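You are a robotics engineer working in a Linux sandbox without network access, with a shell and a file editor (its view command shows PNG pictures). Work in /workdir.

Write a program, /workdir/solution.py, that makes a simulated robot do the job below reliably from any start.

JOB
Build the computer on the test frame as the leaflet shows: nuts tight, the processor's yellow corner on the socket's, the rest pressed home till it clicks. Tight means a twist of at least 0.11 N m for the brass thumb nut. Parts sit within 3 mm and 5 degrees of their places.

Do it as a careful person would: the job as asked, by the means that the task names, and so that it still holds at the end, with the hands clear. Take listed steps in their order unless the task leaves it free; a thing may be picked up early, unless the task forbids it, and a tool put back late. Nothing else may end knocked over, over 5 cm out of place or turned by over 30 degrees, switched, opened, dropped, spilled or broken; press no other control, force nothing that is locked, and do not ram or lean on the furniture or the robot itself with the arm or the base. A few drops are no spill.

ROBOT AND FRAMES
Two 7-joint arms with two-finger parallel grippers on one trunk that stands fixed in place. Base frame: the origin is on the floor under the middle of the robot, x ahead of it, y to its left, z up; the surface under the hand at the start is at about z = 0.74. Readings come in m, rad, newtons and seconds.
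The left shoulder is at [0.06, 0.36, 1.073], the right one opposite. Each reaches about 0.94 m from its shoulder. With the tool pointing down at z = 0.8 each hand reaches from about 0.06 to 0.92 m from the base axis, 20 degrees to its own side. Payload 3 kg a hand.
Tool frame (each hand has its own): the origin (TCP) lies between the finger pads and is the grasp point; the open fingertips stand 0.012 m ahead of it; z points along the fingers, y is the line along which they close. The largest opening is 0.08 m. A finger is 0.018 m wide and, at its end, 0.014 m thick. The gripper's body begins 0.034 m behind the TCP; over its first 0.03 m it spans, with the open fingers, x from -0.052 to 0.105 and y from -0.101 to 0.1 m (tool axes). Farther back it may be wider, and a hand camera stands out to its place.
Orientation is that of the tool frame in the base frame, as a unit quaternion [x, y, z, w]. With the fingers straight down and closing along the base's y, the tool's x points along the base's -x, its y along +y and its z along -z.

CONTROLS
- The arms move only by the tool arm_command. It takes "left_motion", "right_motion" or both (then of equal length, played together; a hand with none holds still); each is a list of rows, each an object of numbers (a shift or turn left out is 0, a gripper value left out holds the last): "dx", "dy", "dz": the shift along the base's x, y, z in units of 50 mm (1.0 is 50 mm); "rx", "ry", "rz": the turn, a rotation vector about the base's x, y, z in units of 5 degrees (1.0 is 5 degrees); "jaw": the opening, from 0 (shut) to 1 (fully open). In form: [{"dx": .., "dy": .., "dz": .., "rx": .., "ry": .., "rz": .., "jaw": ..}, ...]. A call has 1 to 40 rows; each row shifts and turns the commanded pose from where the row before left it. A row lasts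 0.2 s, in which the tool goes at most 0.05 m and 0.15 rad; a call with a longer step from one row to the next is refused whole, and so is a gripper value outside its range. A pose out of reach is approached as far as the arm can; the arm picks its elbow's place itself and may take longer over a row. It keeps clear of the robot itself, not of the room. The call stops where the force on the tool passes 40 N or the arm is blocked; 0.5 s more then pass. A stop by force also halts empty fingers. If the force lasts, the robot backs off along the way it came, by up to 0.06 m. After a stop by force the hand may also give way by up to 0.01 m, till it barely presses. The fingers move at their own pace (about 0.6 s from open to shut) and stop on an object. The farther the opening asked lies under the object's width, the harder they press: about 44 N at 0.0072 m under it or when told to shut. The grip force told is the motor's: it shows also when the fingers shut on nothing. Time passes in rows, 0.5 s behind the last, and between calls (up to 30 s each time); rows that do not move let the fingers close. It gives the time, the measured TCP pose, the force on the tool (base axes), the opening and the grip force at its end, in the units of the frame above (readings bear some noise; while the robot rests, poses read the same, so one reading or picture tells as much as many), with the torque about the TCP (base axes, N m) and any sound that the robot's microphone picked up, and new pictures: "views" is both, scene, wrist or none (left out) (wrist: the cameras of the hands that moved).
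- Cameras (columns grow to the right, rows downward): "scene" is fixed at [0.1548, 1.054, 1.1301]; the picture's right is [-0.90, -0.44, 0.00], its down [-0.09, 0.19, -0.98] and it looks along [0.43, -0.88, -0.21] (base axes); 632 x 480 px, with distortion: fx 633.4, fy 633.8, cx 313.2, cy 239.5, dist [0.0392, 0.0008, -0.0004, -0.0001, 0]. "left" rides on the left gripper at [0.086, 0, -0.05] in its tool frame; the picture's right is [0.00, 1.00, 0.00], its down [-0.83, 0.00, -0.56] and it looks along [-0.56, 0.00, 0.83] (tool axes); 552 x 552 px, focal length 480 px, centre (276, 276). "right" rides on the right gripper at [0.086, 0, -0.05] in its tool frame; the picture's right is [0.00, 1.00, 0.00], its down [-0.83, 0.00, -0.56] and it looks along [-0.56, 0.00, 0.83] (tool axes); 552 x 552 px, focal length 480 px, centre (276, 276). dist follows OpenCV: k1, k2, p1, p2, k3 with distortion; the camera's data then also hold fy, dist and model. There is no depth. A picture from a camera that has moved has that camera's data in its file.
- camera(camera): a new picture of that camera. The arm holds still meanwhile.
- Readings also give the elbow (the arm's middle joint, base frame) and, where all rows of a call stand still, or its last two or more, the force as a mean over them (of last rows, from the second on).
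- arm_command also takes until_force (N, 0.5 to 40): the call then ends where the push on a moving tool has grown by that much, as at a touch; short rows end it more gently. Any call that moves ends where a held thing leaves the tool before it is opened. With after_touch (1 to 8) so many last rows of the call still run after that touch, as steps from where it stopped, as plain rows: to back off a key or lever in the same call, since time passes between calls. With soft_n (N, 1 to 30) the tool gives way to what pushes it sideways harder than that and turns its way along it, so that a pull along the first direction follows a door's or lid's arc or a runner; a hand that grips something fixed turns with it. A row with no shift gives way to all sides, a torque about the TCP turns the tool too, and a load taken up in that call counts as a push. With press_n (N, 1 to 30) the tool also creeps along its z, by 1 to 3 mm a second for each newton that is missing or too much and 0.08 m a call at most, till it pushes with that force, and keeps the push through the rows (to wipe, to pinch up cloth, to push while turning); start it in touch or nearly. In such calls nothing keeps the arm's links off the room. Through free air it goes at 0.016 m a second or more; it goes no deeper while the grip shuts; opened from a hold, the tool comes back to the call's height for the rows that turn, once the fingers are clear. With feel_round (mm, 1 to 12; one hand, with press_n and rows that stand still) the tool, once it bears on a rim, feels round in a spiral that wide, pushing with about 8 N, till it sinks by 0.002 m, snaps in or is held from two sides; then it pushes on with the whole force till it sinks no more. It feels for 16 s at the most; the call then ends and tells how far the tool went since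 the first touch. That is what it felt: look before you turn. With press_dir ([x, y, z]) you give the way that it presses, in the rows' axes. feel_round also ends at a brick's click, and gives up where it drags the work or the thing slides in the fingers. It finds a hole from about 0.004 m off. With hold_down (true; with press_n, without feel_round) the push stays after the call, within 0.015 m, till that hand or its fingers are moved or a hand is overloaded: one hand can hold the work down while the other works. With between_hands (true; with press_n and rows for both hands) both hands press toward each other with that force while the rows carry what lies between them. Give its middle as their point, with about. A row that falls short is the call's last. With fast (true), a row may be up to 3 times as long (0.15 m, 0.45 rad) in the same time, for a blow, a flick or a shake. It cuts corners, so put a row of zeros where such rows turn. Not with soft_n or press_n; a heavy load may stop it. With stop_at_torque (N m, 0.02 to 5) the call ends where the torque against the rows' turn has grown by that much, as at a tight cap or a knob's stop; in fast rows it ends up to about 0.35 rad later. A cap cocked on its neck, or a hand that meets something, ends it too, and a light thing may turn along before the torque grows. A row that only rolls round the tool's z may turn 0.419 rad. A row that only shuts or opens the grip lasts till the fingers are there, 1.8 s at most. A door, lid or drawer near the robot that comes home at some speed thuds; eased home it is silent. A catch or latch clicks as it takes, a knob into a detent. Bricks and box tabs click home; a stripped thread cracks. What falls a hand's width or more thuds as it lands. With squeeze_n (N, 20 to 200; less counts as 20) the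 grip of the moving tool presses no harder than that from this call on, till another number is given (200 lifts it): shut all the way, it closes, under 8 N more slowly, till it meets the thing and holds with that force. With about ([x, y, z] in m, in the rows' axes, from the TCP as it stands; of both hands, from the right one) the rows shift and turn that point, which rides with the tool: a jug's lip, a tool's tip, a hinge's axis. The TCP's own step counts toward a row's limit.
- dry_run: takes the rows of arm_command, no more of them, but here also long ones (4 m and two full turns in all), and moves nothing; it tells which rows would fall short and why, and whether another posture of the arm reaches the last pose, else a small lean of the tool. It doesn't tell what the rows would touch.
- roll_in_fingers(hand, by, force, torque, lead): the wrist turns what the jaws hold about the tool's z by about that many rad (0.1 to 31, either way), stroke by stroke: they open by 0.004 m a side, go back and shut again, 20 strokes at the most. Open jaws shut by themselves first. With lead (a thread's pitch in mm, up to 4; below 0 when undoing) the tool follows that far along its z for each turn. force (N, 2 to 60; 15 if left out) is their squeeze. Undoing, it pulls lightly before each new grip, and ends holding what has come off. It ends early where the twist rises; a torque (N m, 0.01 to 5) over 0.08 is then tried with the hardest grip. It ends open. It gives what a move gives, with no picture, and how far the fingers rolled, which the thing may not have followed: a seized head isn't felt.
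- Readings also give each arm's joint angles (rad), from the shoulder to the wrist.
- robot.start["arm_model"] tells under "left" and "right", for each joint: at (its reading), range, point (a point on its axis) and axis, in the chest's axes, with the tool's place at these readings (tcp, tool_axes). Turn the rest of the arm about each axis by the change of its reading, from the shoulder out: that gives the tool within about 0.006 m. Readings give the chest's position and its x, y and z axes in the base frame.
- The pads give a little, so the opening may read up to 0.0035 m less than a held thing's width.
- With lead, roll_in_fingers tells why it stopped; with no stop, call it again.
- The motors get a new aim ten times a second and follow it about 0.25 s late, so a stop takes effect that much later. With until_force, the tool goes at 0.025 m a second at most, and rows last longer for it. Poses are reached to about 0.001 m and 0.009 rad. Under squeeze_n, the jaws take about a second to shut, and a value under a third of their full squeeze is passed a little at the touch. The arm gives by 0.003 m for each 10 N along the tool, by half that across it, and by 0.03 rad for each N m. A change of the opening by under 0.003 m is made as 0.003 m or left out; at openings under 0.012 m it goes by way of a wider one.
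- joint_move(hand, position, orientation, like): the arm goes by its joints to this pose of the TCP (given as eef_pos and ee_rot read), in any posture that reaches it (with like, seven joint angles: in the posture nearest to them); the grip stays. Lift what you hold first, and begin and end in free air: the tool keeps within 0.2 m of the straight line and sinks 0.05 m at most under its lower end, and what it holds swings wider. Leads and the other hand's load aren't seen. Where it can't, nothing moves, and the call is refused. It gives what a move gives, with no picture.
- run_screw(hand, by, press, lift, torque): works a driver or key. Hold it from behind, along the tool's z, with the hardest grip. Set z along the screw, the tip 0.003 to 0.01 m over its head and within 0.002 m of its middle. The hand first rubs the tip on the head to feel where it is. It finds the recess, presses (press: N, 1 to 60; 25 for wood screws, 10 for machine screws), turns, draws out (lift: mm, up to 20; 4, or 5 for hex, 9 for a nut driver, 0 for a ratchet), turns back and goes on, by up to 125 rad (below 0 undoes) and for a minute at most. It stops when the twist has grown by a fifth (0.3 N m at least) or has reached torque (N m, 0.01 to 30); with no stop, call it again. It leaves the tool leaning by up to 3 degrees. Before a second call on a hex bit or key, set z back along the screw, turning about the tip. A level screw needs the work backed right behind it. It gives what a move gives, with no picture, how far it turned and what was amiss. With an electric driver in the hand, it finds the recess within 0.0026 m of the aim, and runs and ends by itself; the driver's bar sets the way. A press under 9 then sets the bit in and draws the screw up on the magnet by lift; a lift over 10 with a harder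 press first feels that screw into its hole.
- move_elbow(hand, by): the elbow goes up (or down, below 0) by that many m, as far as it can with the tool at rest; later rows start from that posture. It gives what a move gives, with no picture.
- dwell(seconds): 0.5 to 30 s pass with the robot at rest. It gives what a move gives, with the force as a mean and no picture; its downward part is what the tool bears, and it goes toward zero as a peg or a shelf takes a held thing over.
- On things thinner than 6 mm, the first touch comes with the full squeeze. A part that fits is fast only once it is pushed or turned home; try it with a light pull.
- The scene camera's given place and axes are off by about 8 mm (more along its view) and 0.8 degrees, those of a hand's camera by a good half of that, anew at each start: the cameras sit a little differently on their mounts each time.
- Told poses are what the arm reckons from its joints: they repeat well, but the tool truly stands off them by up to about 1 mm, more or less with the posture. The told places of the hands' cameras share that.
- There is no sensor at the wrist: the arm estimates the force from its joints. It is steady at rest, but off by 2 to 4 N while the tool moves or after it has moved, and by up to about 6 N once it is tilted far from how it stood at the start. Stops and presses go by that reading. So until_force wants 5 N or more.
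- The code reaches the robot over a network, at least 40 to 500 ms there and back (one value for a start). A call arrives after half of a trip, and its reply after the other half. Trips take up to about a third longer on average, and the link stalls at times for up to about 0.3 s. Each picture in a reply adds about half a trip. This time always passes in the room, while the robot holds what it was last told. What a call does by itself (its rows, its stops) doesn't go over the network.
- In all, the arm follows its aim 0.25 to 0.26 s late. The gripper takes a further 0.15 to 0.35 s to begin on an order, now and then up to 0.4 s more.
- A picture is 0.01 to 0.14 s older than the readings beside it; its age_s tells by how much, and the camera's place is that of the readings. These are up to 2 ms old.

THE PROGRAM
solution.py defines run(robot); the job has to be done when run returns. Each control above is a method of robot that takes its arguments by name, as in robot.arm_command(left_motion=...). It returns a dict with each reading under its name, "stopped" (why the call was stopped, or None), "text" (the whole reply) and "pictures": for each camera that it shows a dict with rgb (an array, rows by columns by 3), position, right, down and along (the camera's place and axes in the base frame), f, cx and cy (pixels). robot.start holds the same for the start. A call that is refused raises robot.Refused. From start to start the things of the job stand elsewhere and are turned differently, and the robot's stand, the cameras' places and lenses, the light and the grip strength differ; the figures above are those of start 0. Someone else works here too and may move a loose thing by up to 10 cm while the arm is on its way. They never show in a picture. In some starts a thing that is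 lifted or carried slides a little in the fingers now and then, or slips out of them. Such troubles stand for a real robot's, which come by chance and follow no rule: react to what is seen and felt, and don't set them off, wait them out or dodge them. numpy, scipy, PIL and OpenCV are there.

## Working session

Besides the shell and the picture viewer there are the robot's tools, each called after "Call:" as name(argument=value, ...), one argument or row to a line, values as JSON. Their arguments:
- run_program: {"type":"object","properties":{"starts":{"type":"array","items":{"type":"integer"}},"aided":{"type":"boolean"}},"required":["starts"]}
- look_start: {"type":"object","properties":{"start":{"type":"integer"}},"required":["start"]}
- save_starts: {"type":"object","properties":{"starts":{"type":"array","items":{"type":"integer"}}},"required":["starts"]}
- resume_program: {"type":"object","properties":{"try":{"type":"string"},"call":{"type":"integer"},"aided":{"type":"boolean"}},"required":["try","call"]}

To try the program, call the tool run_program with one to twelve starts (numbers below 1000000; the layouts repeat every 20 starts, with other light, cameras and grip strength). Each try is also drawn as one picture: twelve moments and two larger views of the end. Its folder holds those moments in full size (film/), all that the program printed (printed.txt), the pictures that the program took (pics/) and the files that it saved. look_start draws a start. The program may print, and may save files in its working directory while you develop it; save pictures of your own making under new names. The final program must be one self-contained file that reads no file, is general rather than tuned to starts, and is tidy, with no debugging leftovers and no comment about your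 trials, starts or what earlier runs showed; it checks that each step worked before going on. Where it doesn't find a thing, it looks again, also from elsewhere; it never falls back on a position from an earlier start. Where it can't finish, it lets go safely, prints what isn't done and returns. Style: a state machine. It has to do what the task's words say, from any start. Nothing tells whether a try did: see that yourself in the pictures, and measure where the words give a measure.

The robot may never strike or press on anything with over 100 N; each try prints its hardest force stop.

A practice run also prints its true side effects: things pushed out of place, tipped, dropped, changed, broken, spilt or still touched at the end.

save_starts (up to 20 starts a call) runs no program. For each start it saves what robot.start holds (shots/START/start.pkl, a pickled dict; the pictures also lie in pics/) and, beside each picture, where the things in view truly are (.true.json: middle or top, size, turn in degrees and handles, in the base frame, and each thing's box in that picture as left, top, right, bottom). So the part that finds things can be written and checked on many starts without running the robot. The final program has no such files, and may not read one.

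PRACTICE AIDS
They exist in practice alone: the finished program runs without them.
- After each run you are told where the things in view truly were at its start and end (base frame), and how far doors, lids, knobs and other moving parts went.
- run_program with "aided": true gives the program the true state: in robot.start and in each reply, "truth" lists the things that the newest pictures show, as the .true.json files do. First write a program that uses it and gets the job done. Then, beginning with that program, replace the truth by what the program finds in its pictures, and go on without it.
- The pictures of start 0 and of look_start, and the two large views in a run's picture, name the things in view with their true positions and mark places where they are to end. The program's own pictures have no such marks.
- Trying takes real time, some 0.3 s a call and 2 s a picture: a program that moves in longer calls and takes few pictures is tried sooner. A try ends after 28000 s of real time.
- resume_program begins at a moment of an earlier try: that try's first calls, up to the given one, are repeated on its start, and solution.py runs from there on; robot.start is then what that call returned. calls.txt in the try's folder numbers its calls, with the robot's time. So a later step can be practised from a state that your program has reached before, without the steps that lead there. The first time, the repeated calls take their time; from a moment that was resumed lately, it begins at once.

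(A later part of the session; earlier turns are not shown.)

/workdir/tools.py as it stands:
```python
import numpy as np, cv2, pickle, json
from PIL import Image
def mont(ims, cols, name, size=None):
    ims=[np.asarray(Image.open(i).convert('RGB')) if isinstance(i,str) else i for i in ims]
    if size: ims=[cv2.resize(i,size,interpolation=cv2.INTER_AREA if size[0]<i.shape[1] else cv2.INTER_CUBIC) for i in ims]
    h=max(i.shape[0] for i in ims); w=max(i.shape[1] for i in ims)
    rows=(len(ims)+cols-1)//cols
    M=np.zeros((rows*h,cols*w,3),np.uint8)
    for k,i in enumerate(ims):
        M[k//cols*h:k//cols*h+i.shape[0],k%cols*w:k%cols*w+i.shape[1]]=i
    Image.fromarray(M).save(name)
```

View /workdir/tmp/scenes.png

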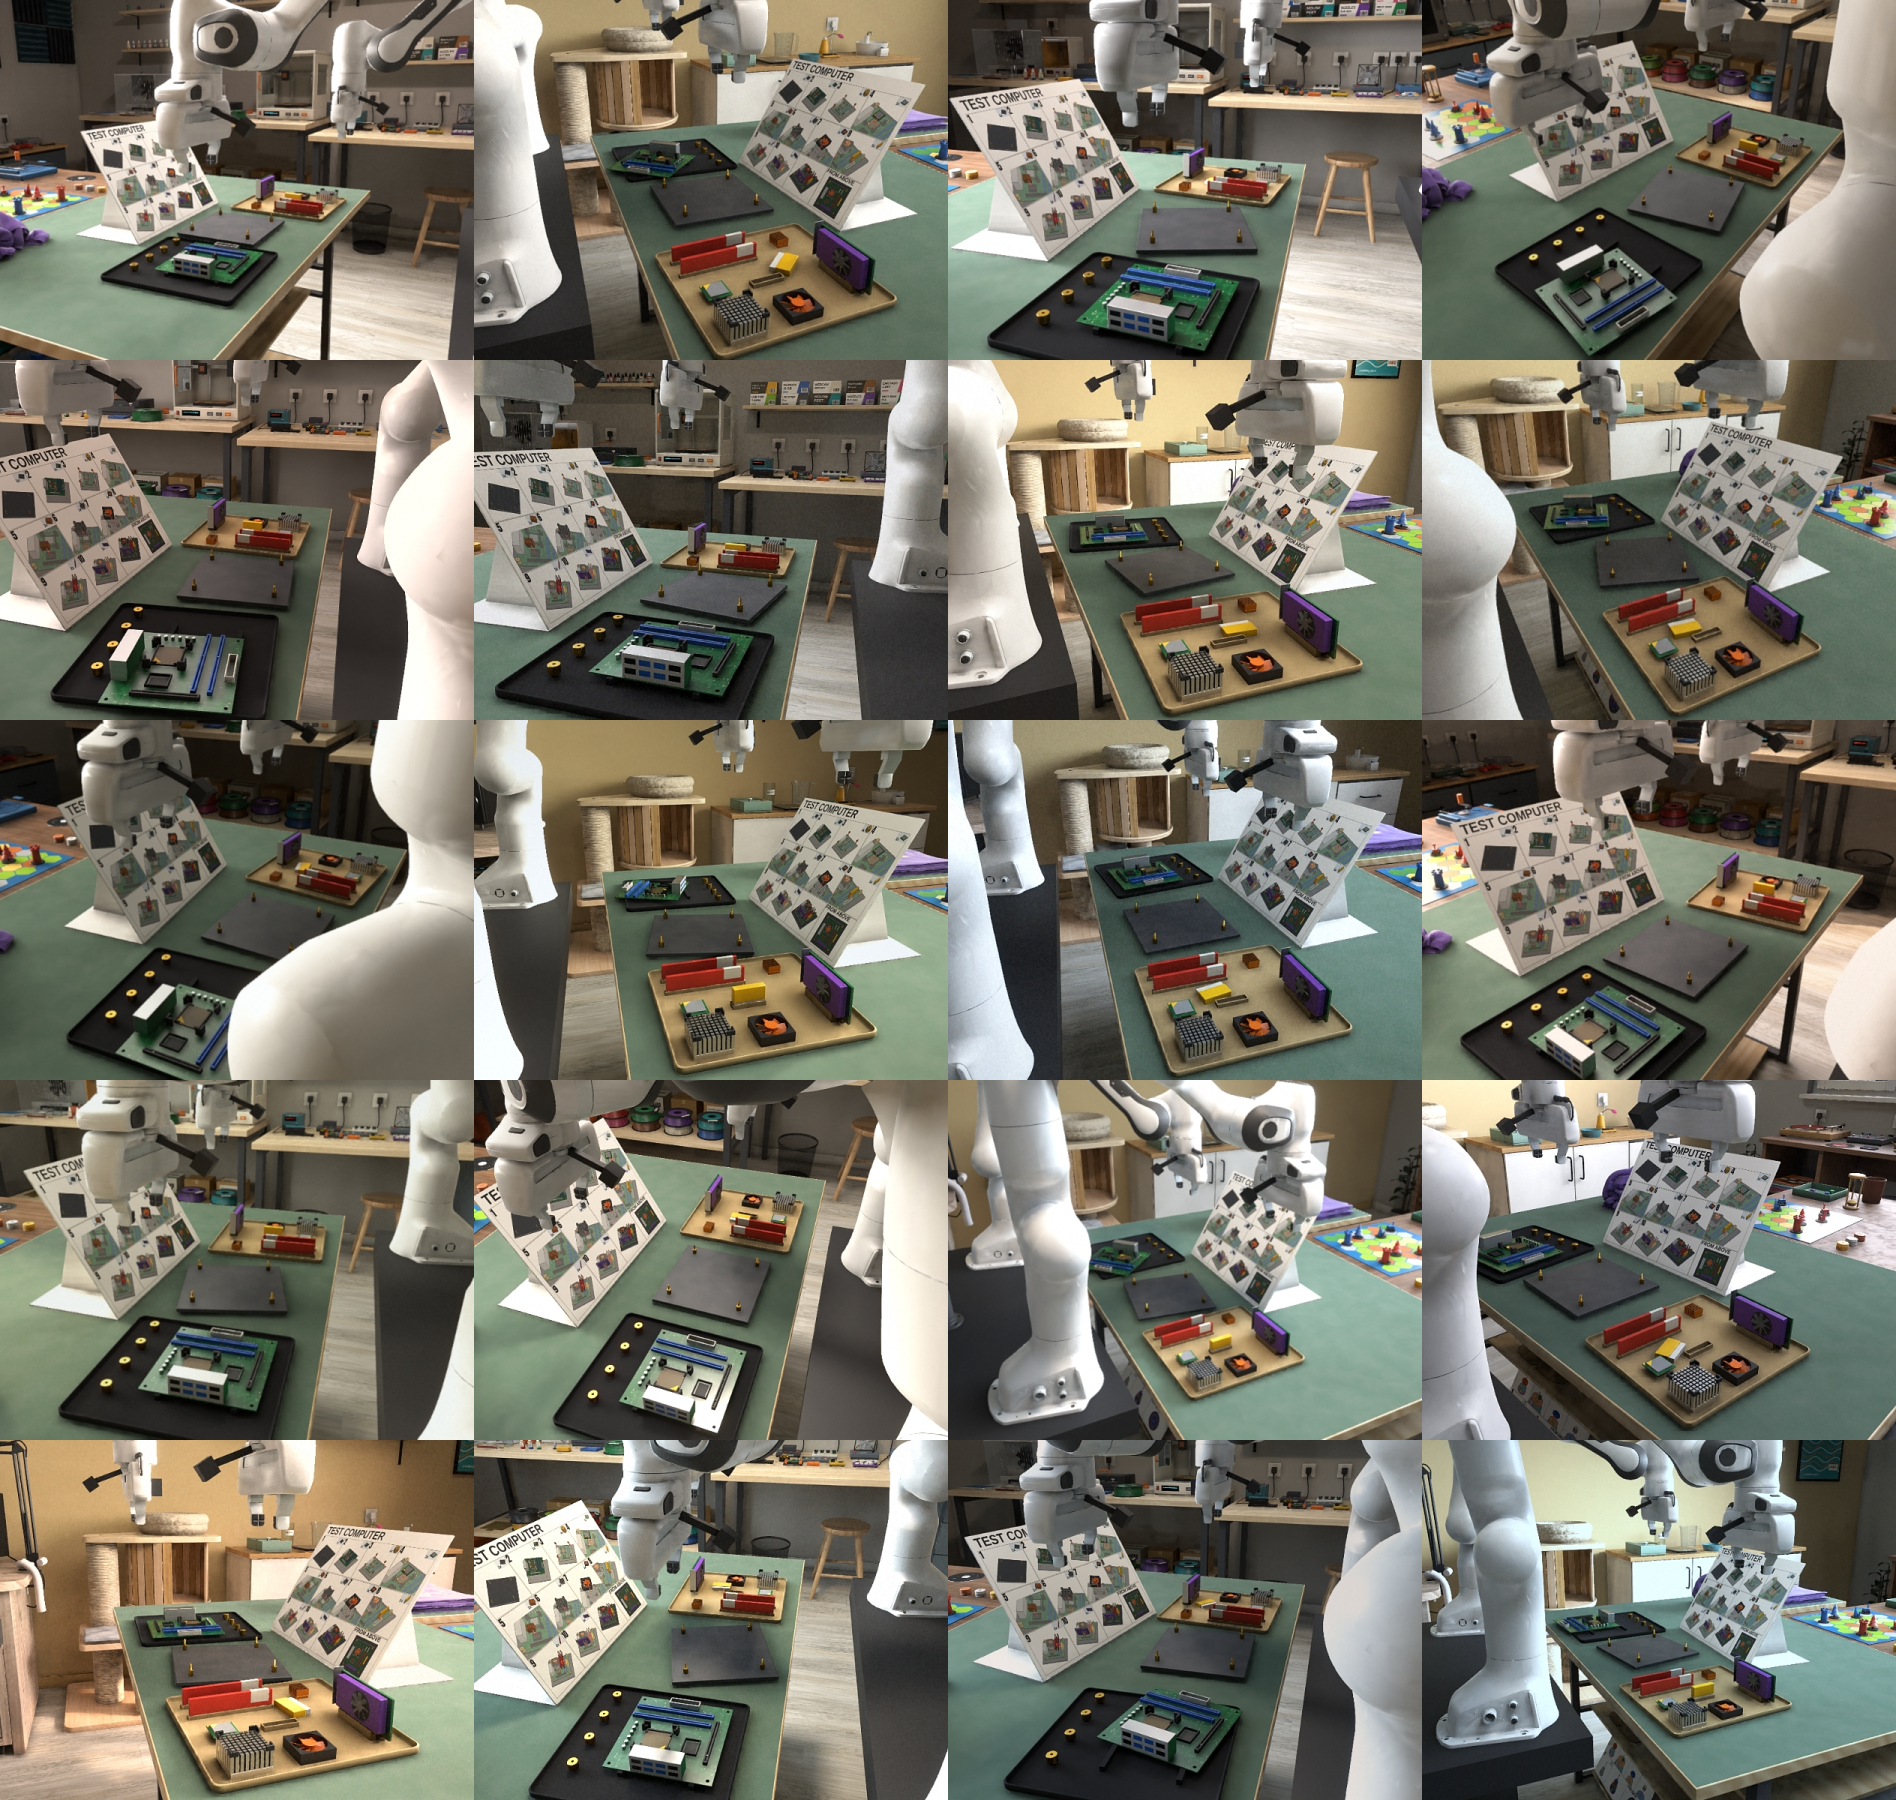

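View /workdir/tmp/lefts.png

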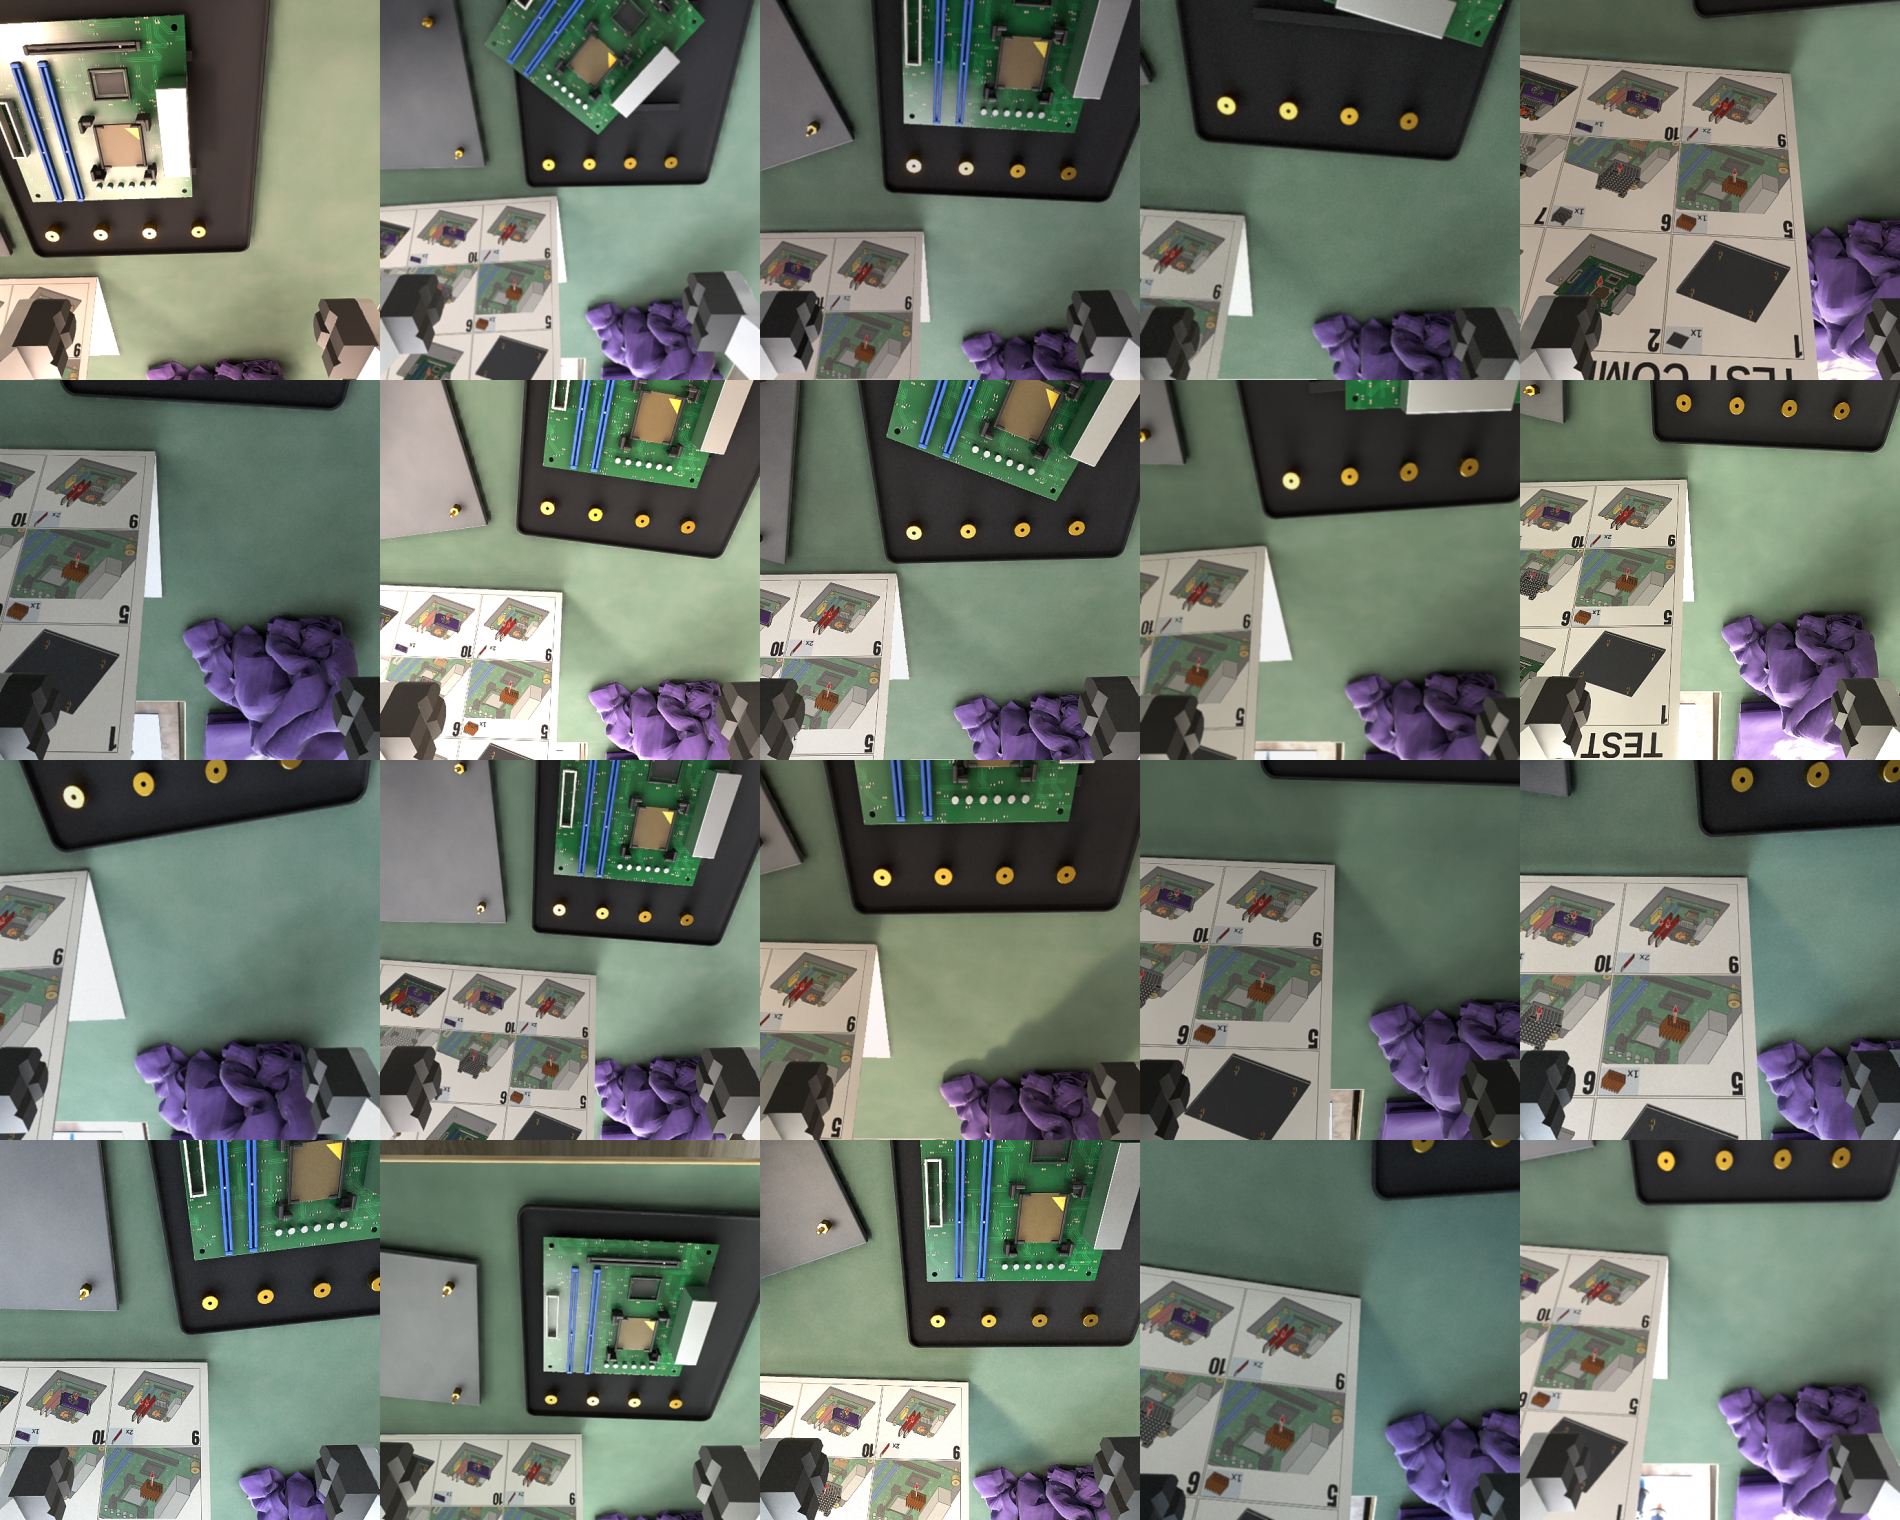

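View /workdir/tmp/rights.png

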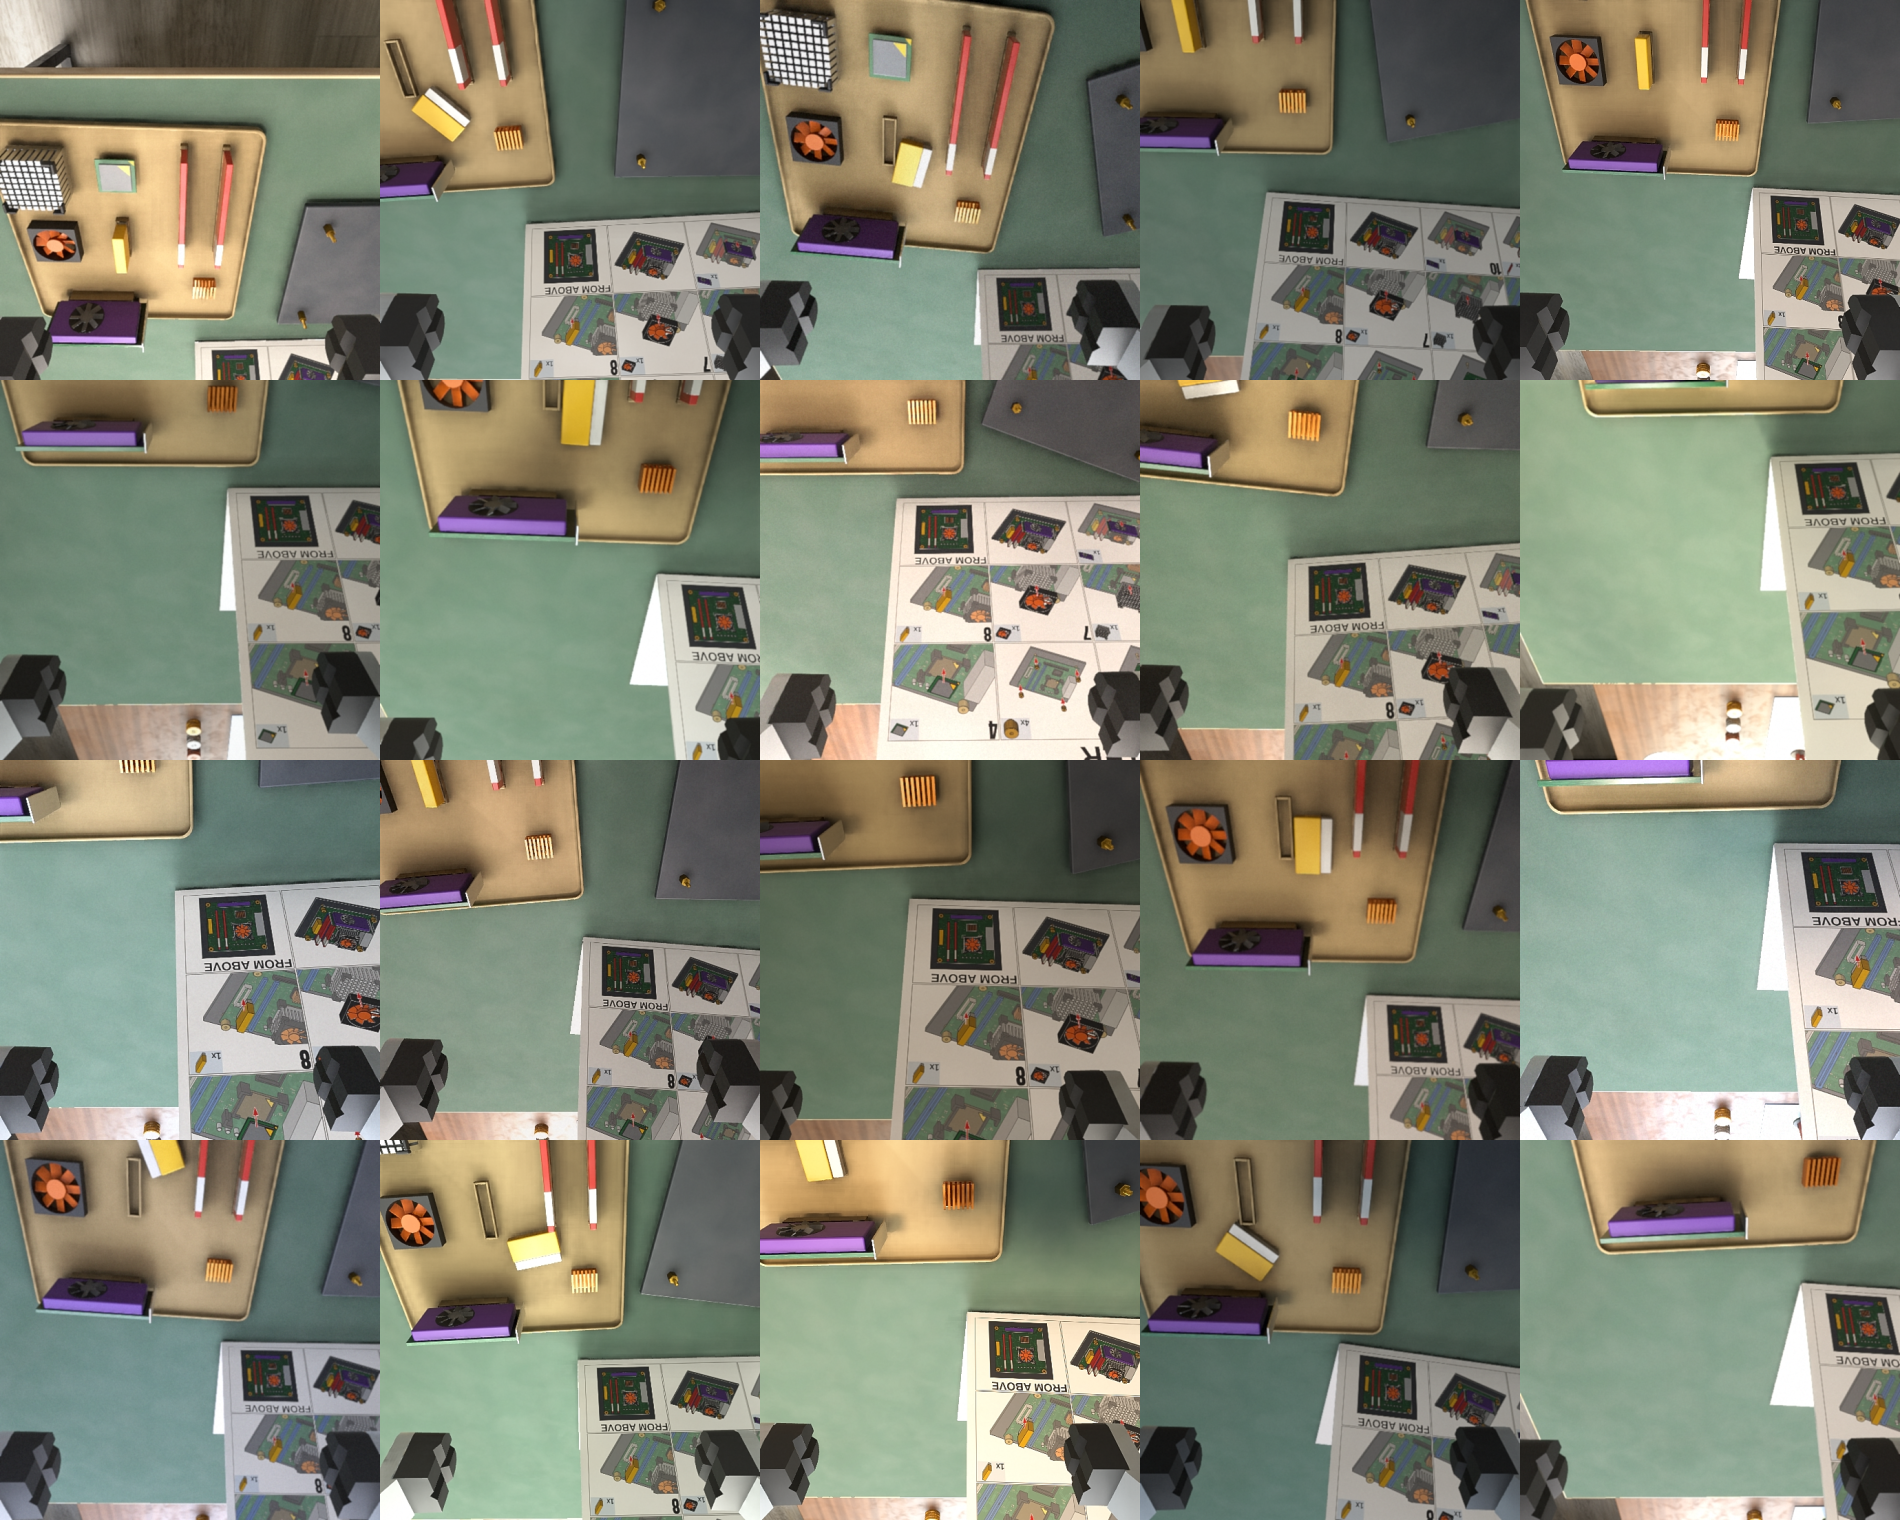

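```bash
cd /workdir; cat > truth.py <<'E'
from tools import *
import sys
def load(i):
    T=[]
    for c in ['scene','left','right']:
        for t in json.load(open(f'shots/{i}/pics/000_{c}.true.json'))['things']:
            if not any(u['name']==t['name'] and u['centre']==t['centre'] for u in T): T.append(t)
    return T
if __name__=='__main__':
  for i in range(20):
    T=load(i)
    tr=[t for t in T if t['name'].startswith('beige')]
    bt=[t for t in T if t['name'].startswith('black')]
    print('--',i,[(t['name'][:5],t['centre'][:2],t['yaw']) for t in tr+bt], set(k for t in T for k in t)-{'name','centre','size','yaw','tilt','foot_top_z','box'})
    s=''
    for t in T:
        ref=bt if t['name'] in('mainboard','brass thumb nut') else tr
        if 'tray' in t['name'] or 'frame' in t['name'] or not ref: continue
        a=np.radians(ref[0]['yaw']); R=np.array([[np.cos(a),np.sin(a)],[-np.sin(a),np.cos(a)]])
        p=R@(np.array(t['centre'][:2])-ref[0]['centre'][:2])
        s+=f"{t['name'].split()[-1][:4]}({p[0]*1e3:.0f},{p[1]*1e3:.0f},{(t['yaw']-ref[0]['yaw']+180)%360-180:.0f},t{t['tilt']}) "
    print(s)
    print([t for t in T if 'yellow' in t['name']])
E
python3 truth.py
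```

```text
-- 0 [('beige', [0.639, -0.298], -92.0), ('black', [0.651, 0.254], -88.0)] set()
main(20,-30,0,t0) proc(10,-91,0,t0) nut(-70,100,0,t0) nut(-14,101,0,t0) nut(41,101,0,t0) nut(96,101,0,t0) sink(85,-90,0,t0) fan(85,-0,0,t0) cool(-85,75,0,t0) modu(10,-5,0,t0) modu(-95,-55,0,t0) modu(-55,-55,0,t0) card(45,103,0,t1) 
[{'name': 'yellow power module', 'centre': [0.634, -0.308, 0.761], 'size': [0.012, 0.052, 0.034], 'yaw': -92.0, 'tilt': 0, 'foot_top_z': [0.744, 0.778], 'box': [380, 256, 402, 267]}]
-- 1 [('beige', [0.431, -0.477], -86.0), ('black', [0.439, 0.125], -89.0)] set()
main(38,-61,-41,t0) proc(11,-91,0,t0) nut(-70,101,0,t0) nut(-15,100,0,t0) nut(40,100,0,t0) nut(95,99,0,t0) sink(86,-89,0,t0) fan(85,1,0,t0) cool(-86,74,0,t0) modu(-18,43,-138,t90) modu(-95,-56,0,t0) modu(-55,-55,0,t0) card(44,103,0,t1) 
[{'name': 'yellow power module', 'centre': [0.473, -0.456, 0.75], 'size': [0.012, 0.052, 0.034], 'yaw': 136.0, 'tilt': 90, 'foot_top_z': [0.744, 0.756], 'box': [393, 336, 433, 369]}]
-- 2 [('beige', [0.592, -0.277], -97.0), ('black', [0.585, 0.334], -93.0)] set()
main(21,-30,0,t0) proc(9,-91,0,t0) nut(-69,101,0,t0) nut(-14,100,0,t0) nut(41,99,0,t0) nut(96,99,0,t0) sink(85,-90,0,t0) fan(85,-1,0,t0) cool(-85,75,0,t0) modu(-15,19,169,t90) modu(-95,-54,0,t0) modu(-56,-54,0,t0) card(46,103,0,t1) 
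[{'name': 'yellow power module', 'centre': [0.613, -0.264, 0.75], 'size': [0.012, 0.052, 0.034], 'yaw': 72.0, 'tilt': 90, 'foot_top_z': [0.744, 0.756], 'box': [342, 236, 354, 246]}]
-- 3 [('beige', [0.478, -0.341], -91.0), ('black', [0.49, 0.228], -95.0)] set()
main(-45,-65,-99,t0) proc(10,-92,0,t0) nut(-69,100,0,t0) nut(-15,100,0,t0) nut(40,100,0,t0) nut(96,100,0,t0) sink(85,-91,0,t0) fan(85,-1,0,t0) cool(-85,75,0,t0) modu(10,-6,0,t0) modu(-95,-56,0,t0) modu(-55,-55,0,t0) card(45,103,0,t1) 
[{'name': 'yellow power module', 'centre': [0.472, -0.351, 0.761], 'size': [0.012, 0.052, 0.034], 'yaw': -91.0, 'tilt': 0, 'foot_top_z': [0.744, 0.778], 'box': [422, 185, 449, 205]}]
-- 4 [('beige', [0.404, -0.439], -93.0)] set()
proc(11,-91,0,t0) sink(85,-90,0,t0) fan(85,0,0,t0) cool(-86,75,0,t0) modu(10,-4,0,t0) modu(-95,-55,0,t0) modu(-55,-55,0,t0) card(45,103,0,t1) leaf(-338,262,-1,t0) 
[{'name': 'yellow power module', 'centre': [0.399, -0.449, 0.761], 'size': [0.012, 0.052, 0.034], 'yaw': -93.0, 'tilt': 0, 'foot_top_z': [0.744, 0.778], 'box': [324, 214, 350, 228]}]
-- 5 [('beige', [0.448, -0.403], -91.0), ('black', [0.436, 0.167], -93.0)] set()
main(21,-30,0,t0) nut(-70,99,0,t0) nut(-15,99,0,t0) nut(40,100,0,t0) nut(95,100,0,t0) sink(86,-91,0,t0) fan(85,-1,0,t0) cool(-85,75,0,t0) modu(10,-5,0,t0) modu(-95,-56,0,t0) modu(-55,-55,0,t0) card(45,103,0,t1) leaf(-310,264,1,t0) 
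[{'name': 'yellow power module', 'centre': [0.443, -0.413, 0.761], 'size': [0.012, 0.052, 0.034], 'yaw': -91.0, 'tilt': 0, 'foot_top_z': [0.744, 0.778], 'box': [334, 244, 363, 255]}]
-- 6 [('beige', [0.395, -0.474], -92.0), ('black', [0.389, 0.141], -98.0)] set()
main(19,-31,0,t0) proc(10,-92,0,t0) nut(-70,100,0,t0) nut(-14,100,0,t0) nut(41,100,0,t0) nut(95,99,0,t0) sink(85,-90,0,t0) fan(85,-0,0,t0) cool(-85,75,0,t0) modu(-16,22,177,t90) modu(-95,-55,0,t0) modu(-55,-55,0,t0) card(45,103,0,t1) 
[{'name': 'yellow power module', 'centre': [0.418, -0.459, 0.75], 'size': [0.012, 0.052, 0.034], 'yaw': 85.0, 'tilt': 90, 'foot_top_z': [0.744, 0.756], 'box': [361, 347, 413, 370]}]
-- 7 [('black', [0.456, 0.291], -89.0)] set()
main(1,-39,-22,t0) nut(-70,99,0,t0) nut(-15,99,0,t0) nut(40,100,0,t0) nut(95,100,0,t0) 
[{'name': 'yellow power module', 'centre': [0.414, -0.275, 0.75], 'size': [0.012, 0.052, 0.034], 'yaw': 81.0, 'tilt': 90, 'foot_top_z': [0.744, 0.756], 'box': [328, 344, 373, 373]}]
-- 8 [('beige', [0.381, -0.474], -96.0), ('black', [0.394, 0.117], -86.0)] set()
main(-48,-38,-92,t0) proc(11,-91,0,t0) nut(-71,100,0,t0) nut(-16,100,0,t0) nut(39,101,0,t0) nut(94,101,0,t0) sink(85,-91,0,t0) fan(85,-0,0,t0) cool(-85,74,0,t0) modu(3,42,100,t90) modu(-95,-55,0,t0) modu(-55,-55,0,t0) card(46,102,0,t1) 
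[{'name': 'yellow power module', 'centre': [0.422, -0.481, 0.75], 'size': [0.012, 0.052, 0.034], 'yaw': 4.0, 'tilt': 90, 'foot_top_z': [0.744, 0.756], 'box': [392, 190, 415, 206]}]
-- 9 [('beige', [0.453, -0.296], -89.0), ('black', [0.451, 0.293], -93.0)] set()
main(-10,-62,-110,t0) proc(9,-91,0,t0) nut(-71,99,0,t0) nut(-16,99,0,t0) nut(39,100,0,t0) nut(94,100,0,t0) sink(84,-90,0,t0) fan(85,-0,0,t0) cool(-85,75,0,t0) modu(10,-5,0,t0) modu(-95,-54,0,t0) modu(-55,-54,0,t0) card(46,103,0,t1) 
[{'name': 'yellow power module', 'centre': [0.448, -0.306, 0.761], 'size': [0.012, 0.052, 0.034], 'yaw': -89.0, 'tilt': 0, 'foot_top_z': [0.744, 0.778], 'box': [343, 349, 389, 381]}]
-- 10 [('black', [0.436, 0.306], -81.0)] set()
main(20,-31,0,t0) nut(-70,99,0,t0) nut(-16,100,0,t0) nut(40,100,0,t0) nut(95,99,0,t0) 
[{'name': 'yellow power module', 'centre': [0.419, -0.294, 0.75], 'size': [0.012, 0.052, 0.034], 'yaw': 101.0, 'tilt': 90, 'foot_top_z': [0.744, 0.756], 'box': [330, 348, 378, 380]}]
-- 11 [('beige', [0.478, -0.312], -85.0), ('black', [0.495, 0.3], -95.0)] set()
main(20,-30,0,t0) proc(10,-91,0,t0) nut(-70,99,0,t0) nut(-16,100,0,t0) nut(39,100,0,t0) nut(95,100,0,t0) sink(85,-90,0,t0) fan(84,1,0,t0) cool(-86,75,0,t0) modu(10,-5,0,t0) modu(-95,-56,0,t0) modu(-55,-55,0,t0) card(44,104,0,t1) 
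[{'name': 'yellow power module', 'centre': [0.474, -0.322, 0.761], 'size': [0.012, 0.052, 0.034], 'yaw': -85.0, 'tilt': 0, 'foot_top_z': [0.744, 0.778], 'box': [440, 215, 471, 235]}]
-- 12 [('black', [0.443, 0.289], -89.0)] set()
main(20,-30,0,t0) nut(-69,100,0,t0) nut(-14,100,0,t0) nut(41,99,0,t0) nut(96,99,0,t0) 
[{'name': 'yellow power module', 'centre': [0.434, -0.327, 0.761], 'size': [0.012, 0.052, 0.034], 'yaw': -87.0, 'tilt': 0, 'foot_top_z': [0.744, 0.778], 'box': [352, 194, 378, 207]}]
-- 13 [('beige', [0.394, -0.456], -91.0)] set()
proc(11,-91,0,t0) sink(86,-90,0,t0) fan(85,0,0,t0) cool(-85,76,0,t0) modu(-15,10,179,t90) modu(-94,-55,0,t0) modu(-54,-55,0,t0) card(45,104,0,t1) leaf(-288,300,-1,t0) 
[{'name': 'yellow power module', 'centre': [0.404, -0.441, 0.75], 'size': [0.012, 0.052, 0.034], 'yaw': 88.0, 'tilt': 90, 'foot_top_z': [0.744, 0.756], 'box': [340, 176, 369, 190]}]
-- 14 [('black', [0.391, 0.191], -87.0)] set()
main(39,-64,-50,t0) nut(-70,100,0,t0) nut(-16,100,0,t0) nut(39,100,0,t0) nut(94,101,0,t0) 
[{'name': 'yellow power module', 'centre': [0.395, -0.403, 0.761], 'size': [0.012, 0.052, 0.034], 'yaw': -89.0, 'tilt': 0, 'foot_top_z': [0.744, 0.778], 'box': [348, 338, 378, 362]}]
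-- 15 [('beige', [0.443, -0.425], -94.0), ('black', [0.44, 0.166], -83.0)] set()
main(20,-31,0,t0) proc(9,-91,0,t0) nut(-69,99,0,t0) nut(-15,100,0,t0) nut(40,100,0,t0) nut(95,99,0,t0) sink(85,-90,0,t0) fan(85,-0,0,t0) cool(-85,76,0,t0) modu(-14,-46,19,t90) modu(-95,-54,0,t0) modu(-55,-54,0,t0) card(46,103,0,t1) 
[{'name': 'yellow power module', 'centre': [0.398, -0.408, 0.75], 'size': [0.012, 0.052, 0.034], 'yaw': -75.0, 'tilt': 90, 'foot_top_z': [0.744, 0.756], 'box': [310, 344, 352, 378]}]
-- 16 [('beige', [0.64, -0.291], -87.0), ('black', [0.638, 0.267], -92.0)] set()
main(19,-29,0,t0) proc(10,-91,0,t0) nut(-71,101,0,t0) nut(-16,101,0,t0) nut(40,100,0,t0) nut(95,100,0,t0) sink(84,-90,0,t0) fan(85,1,0,t0) cool(-85,76,0,t0) modu(-35,38,96,t90) modu(-95,-55,0,t0) modu(-55,-54,0,t0) card(44,104,0,t1) 
[{'name': 'yellow power module', 'centre': [0.676, -0.254, 0.75], 'size': [0.012, 0.052, 0.034], 'yaw': 9.0, 'tilt': 90, 'foot_top_z': [0.744, 0.756], 'box': [365, 343, 414, 372]}]
-- 17 [('beige', [0.488, -0.293], -89.0), ('black', [0.509, 0.285], -90.0)] set()
main(20,-30,0,t0) proc(10,-91,0,t0) nut(-70,100,0,t0) nut(-15,100,0,t0) nut(40,100,0,t0) nut(95,100,0,t0) sink(85,-90,0,t0) fan(85,1,0,t0) cool(-86,74,0,t0) modu(37,32,-176,t90) modu(-95,-56,0,t0) modu(-55,-56,0,t0) card(45,103,0,t1) 
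[{'name': 'yellow power module', 'centre': [0.521, -0.329, 0.75], 'size': [0.012, 0.052, 0.034], 'yaw': 95.0, 'tilt': 90, 'foot_top_z': [0.744, 0.756], 'box': [317, 189, 344, 201]}]
-- 18 [('beige', [0.403, -0.443], -92.0)] set()
proc(10,-92,0,t0) sink(85,-90,0,t0) fan(85,-0,0,t0) cool(-85,75,0,t0) modu(12,49,-125,t90) modu(-94,-55,0,t0) modu(-54,-55,0,t0) card(45,103,0,t1) leaf(-278,284,-8,t0) 
[{'name': 'yellow power module', 'centre': [0.452, -0.457, 0.75], 'size': [0.012, 0.052, 0.034], 'yaw': 143.0, 'tilt': 90, 'foot_top_z': [0.744, 0.756], 'box': [330, 212, 360, 225]}]
-- 19 [('beige', [0.429, -0.433], -87.0), ('black', [0.443, 0.178], -89.0)] set()
main(-43,-71,-86,t1) proc(10,-91,0,t0) nut(-70,99,0,t0) nut(-15,99,0,t0) nut(40,99,0,t0) nut(95,99,0,t0) sink(85,-90,0,t0) fan(85,1,0,t0) cool(-84,76,0,t0) modu(10,-5,0,t0) modu(-95,-54,0,t0) modu(-55,-54,0,t0) card(45,104,0,t1) 
[{'name': 'yellow power module', 'centre': [0.425, -0.443, 0.761], 'size': [0.012, 0.052, 0.034], 'yaw': -87.0, 'tilt': 0, 'foot_top_z': [0.744, 0.778], 'box': [359, 323, 389, 345]}]
```

Call:
look_start(
  start=1,
)

```text
time: 0.0
left_eef_pos: [0.4065, 0.0571, 1.0882]
left_ee_rot: [0.0, 1.0, 0.0, 0.0]
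left_force: [0.0, 0.0, 0.0]
left_wrist_torque: [0.0, 0.0, 0.0]
left_grip_width: 0.0801
left_grip_force: 0.1
left_joint angles: [0.553, -0.279, 0.155, 2.327, 0.047, 1.091, 0.681]
left_elbow: [0.0462, 0.3541, 1.3989]
right_eef_pos: [0.424, -0.3161, 1.0412]
right_ee_rot: [0.001, 1.0, 0.0, 0.0]
right_force: [0.0, 0.0, 0.0]
right_wrist_torque: [0.0, 0.0, 0.0]
right_grip_width: 0.0801
right_grip_force: 0.2
right_joint angles: [0.058, -0.531, 0.061, 2.676, 0.037, 0.997, 0.091]
right_elbow: [-0.0289, -0.36, 1.3871]
chest position: [0.0002, -0.0002, 1.073]
chest axes: [[1.0, 0.0, 0.0], [0.0, 1.0, 0.0], [0.0, 0.0, 1.0]]
pictures: runs/002_start1/pics/000_scene.png, runs/002_start1/pics/000_right.png, runs/002_start1/pics/000_left.png
```

View /workdir/runs/002_start1/pics/000_scene.png

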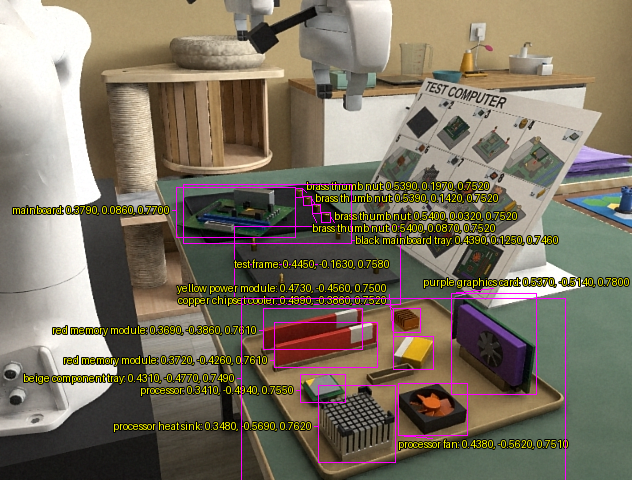

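```bash
cd /workdir; for i in 4 5 13 18; do python3 -c "
from truth import *
print([t for t in load($i) if 'leaf' in t['name'] or 'frame' in t['name']])"; done; python3 -c "
from truth import *
print(set(t['name'] for i in range(20) for t in load(i)))
a=np.asarray(Image.open('shots/4/pics/000_left.png').convert('RGB'))[::-1,::-1]
b=np.asarray(Image.open('shots/7/pics/000_right.png').convert('RGB'))[::-1,::-1]
mont([a,b],2,'tmp/a.png',(1000,1000))
"
```

```text
[{'name': 'test frame', 'centre': [0.365, -0.16, 0.758], 'size': [0.21, 0.21, 0.036], 'yaw': -177.0, 'tilt': 0, 'foot_top_z': [0.74, 0.776], 'box': [236, 253, 393, 332]}, {'name': 'computer leaflet', 'centre': [0.683, -0.115, 0.873], 'size': [0.42, 0.193, 0.265], 'yaw': -94.0, 'tilt': 0, 'foot_top_z': [0.74, 1.005], 'box': [-7, 97, 229, 363]}]
[{'name': 'test frame', 'centre': [0.417, -0.122, 0.758], 'size': [0.21, 0.21, 0.036], 'yaw': 169.0, 'tilt': 0, 'foot_top_z': [0.74, 0.776], 'box': [221, 272, 418, 352]}, {'name': 'computer leaflet', 'centre': [0.717, -0.098, 0.873], 'size': [0.42, 0.193, 0.265], 'yaw': -90.0, 'tilt': 0, 'foot_top_z': [0.74, 1.005], 'box': [-7, 116, 239, 364]}]
[{'name': 'test frame', 'centre': [0.394, -0.174, 0.758], 'size': [0.21, 0.21, 0.036], 'yaw': -92.0, 'tilt': 0, 'foot_top_z': [0.74, 0.776], 'box': [237, 219, 396, 327]}, {'name': 'computer leaflet', 'centre': [0.699, -0.173, 0.873], 'size': [0.42, 0.193, 0.265], 'yaw': -92.0, 'tilt': 0, 'foot_top_z': [0.74, 1.005], 'box': [-5, 48, 256, 332]}]
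[{'name': 'test frame', 'centre': [0.386, -0.166, 0.758], 'size': [0.21, 0.21, 0.036], 'yaw': -87.0, 'tilt': 0, 'foot_top_z': [0.74, 0.776], 'box': [256, 243, 410, 321]}, {'name': 'computer leaflet', 'centre': [0.697, -0.175, 0.873], 'size': [0.42, 0.193, 0.265], 'yaw': -100.0, 'tilt': 0, 'foot_top_z': [0.74, 1.005], 'box': [21, 102, 277, 324]}]
{'purple graphics card', 'brass thumb nut', 'red memory module', 'beige component tray', 'copper chipset cooler', 'computer leaflet', 'black mainboard tray', 'yellow power module', 'processor heat sink', 'mainboard', 'processor fan', 'test frame', 'processor'}
```

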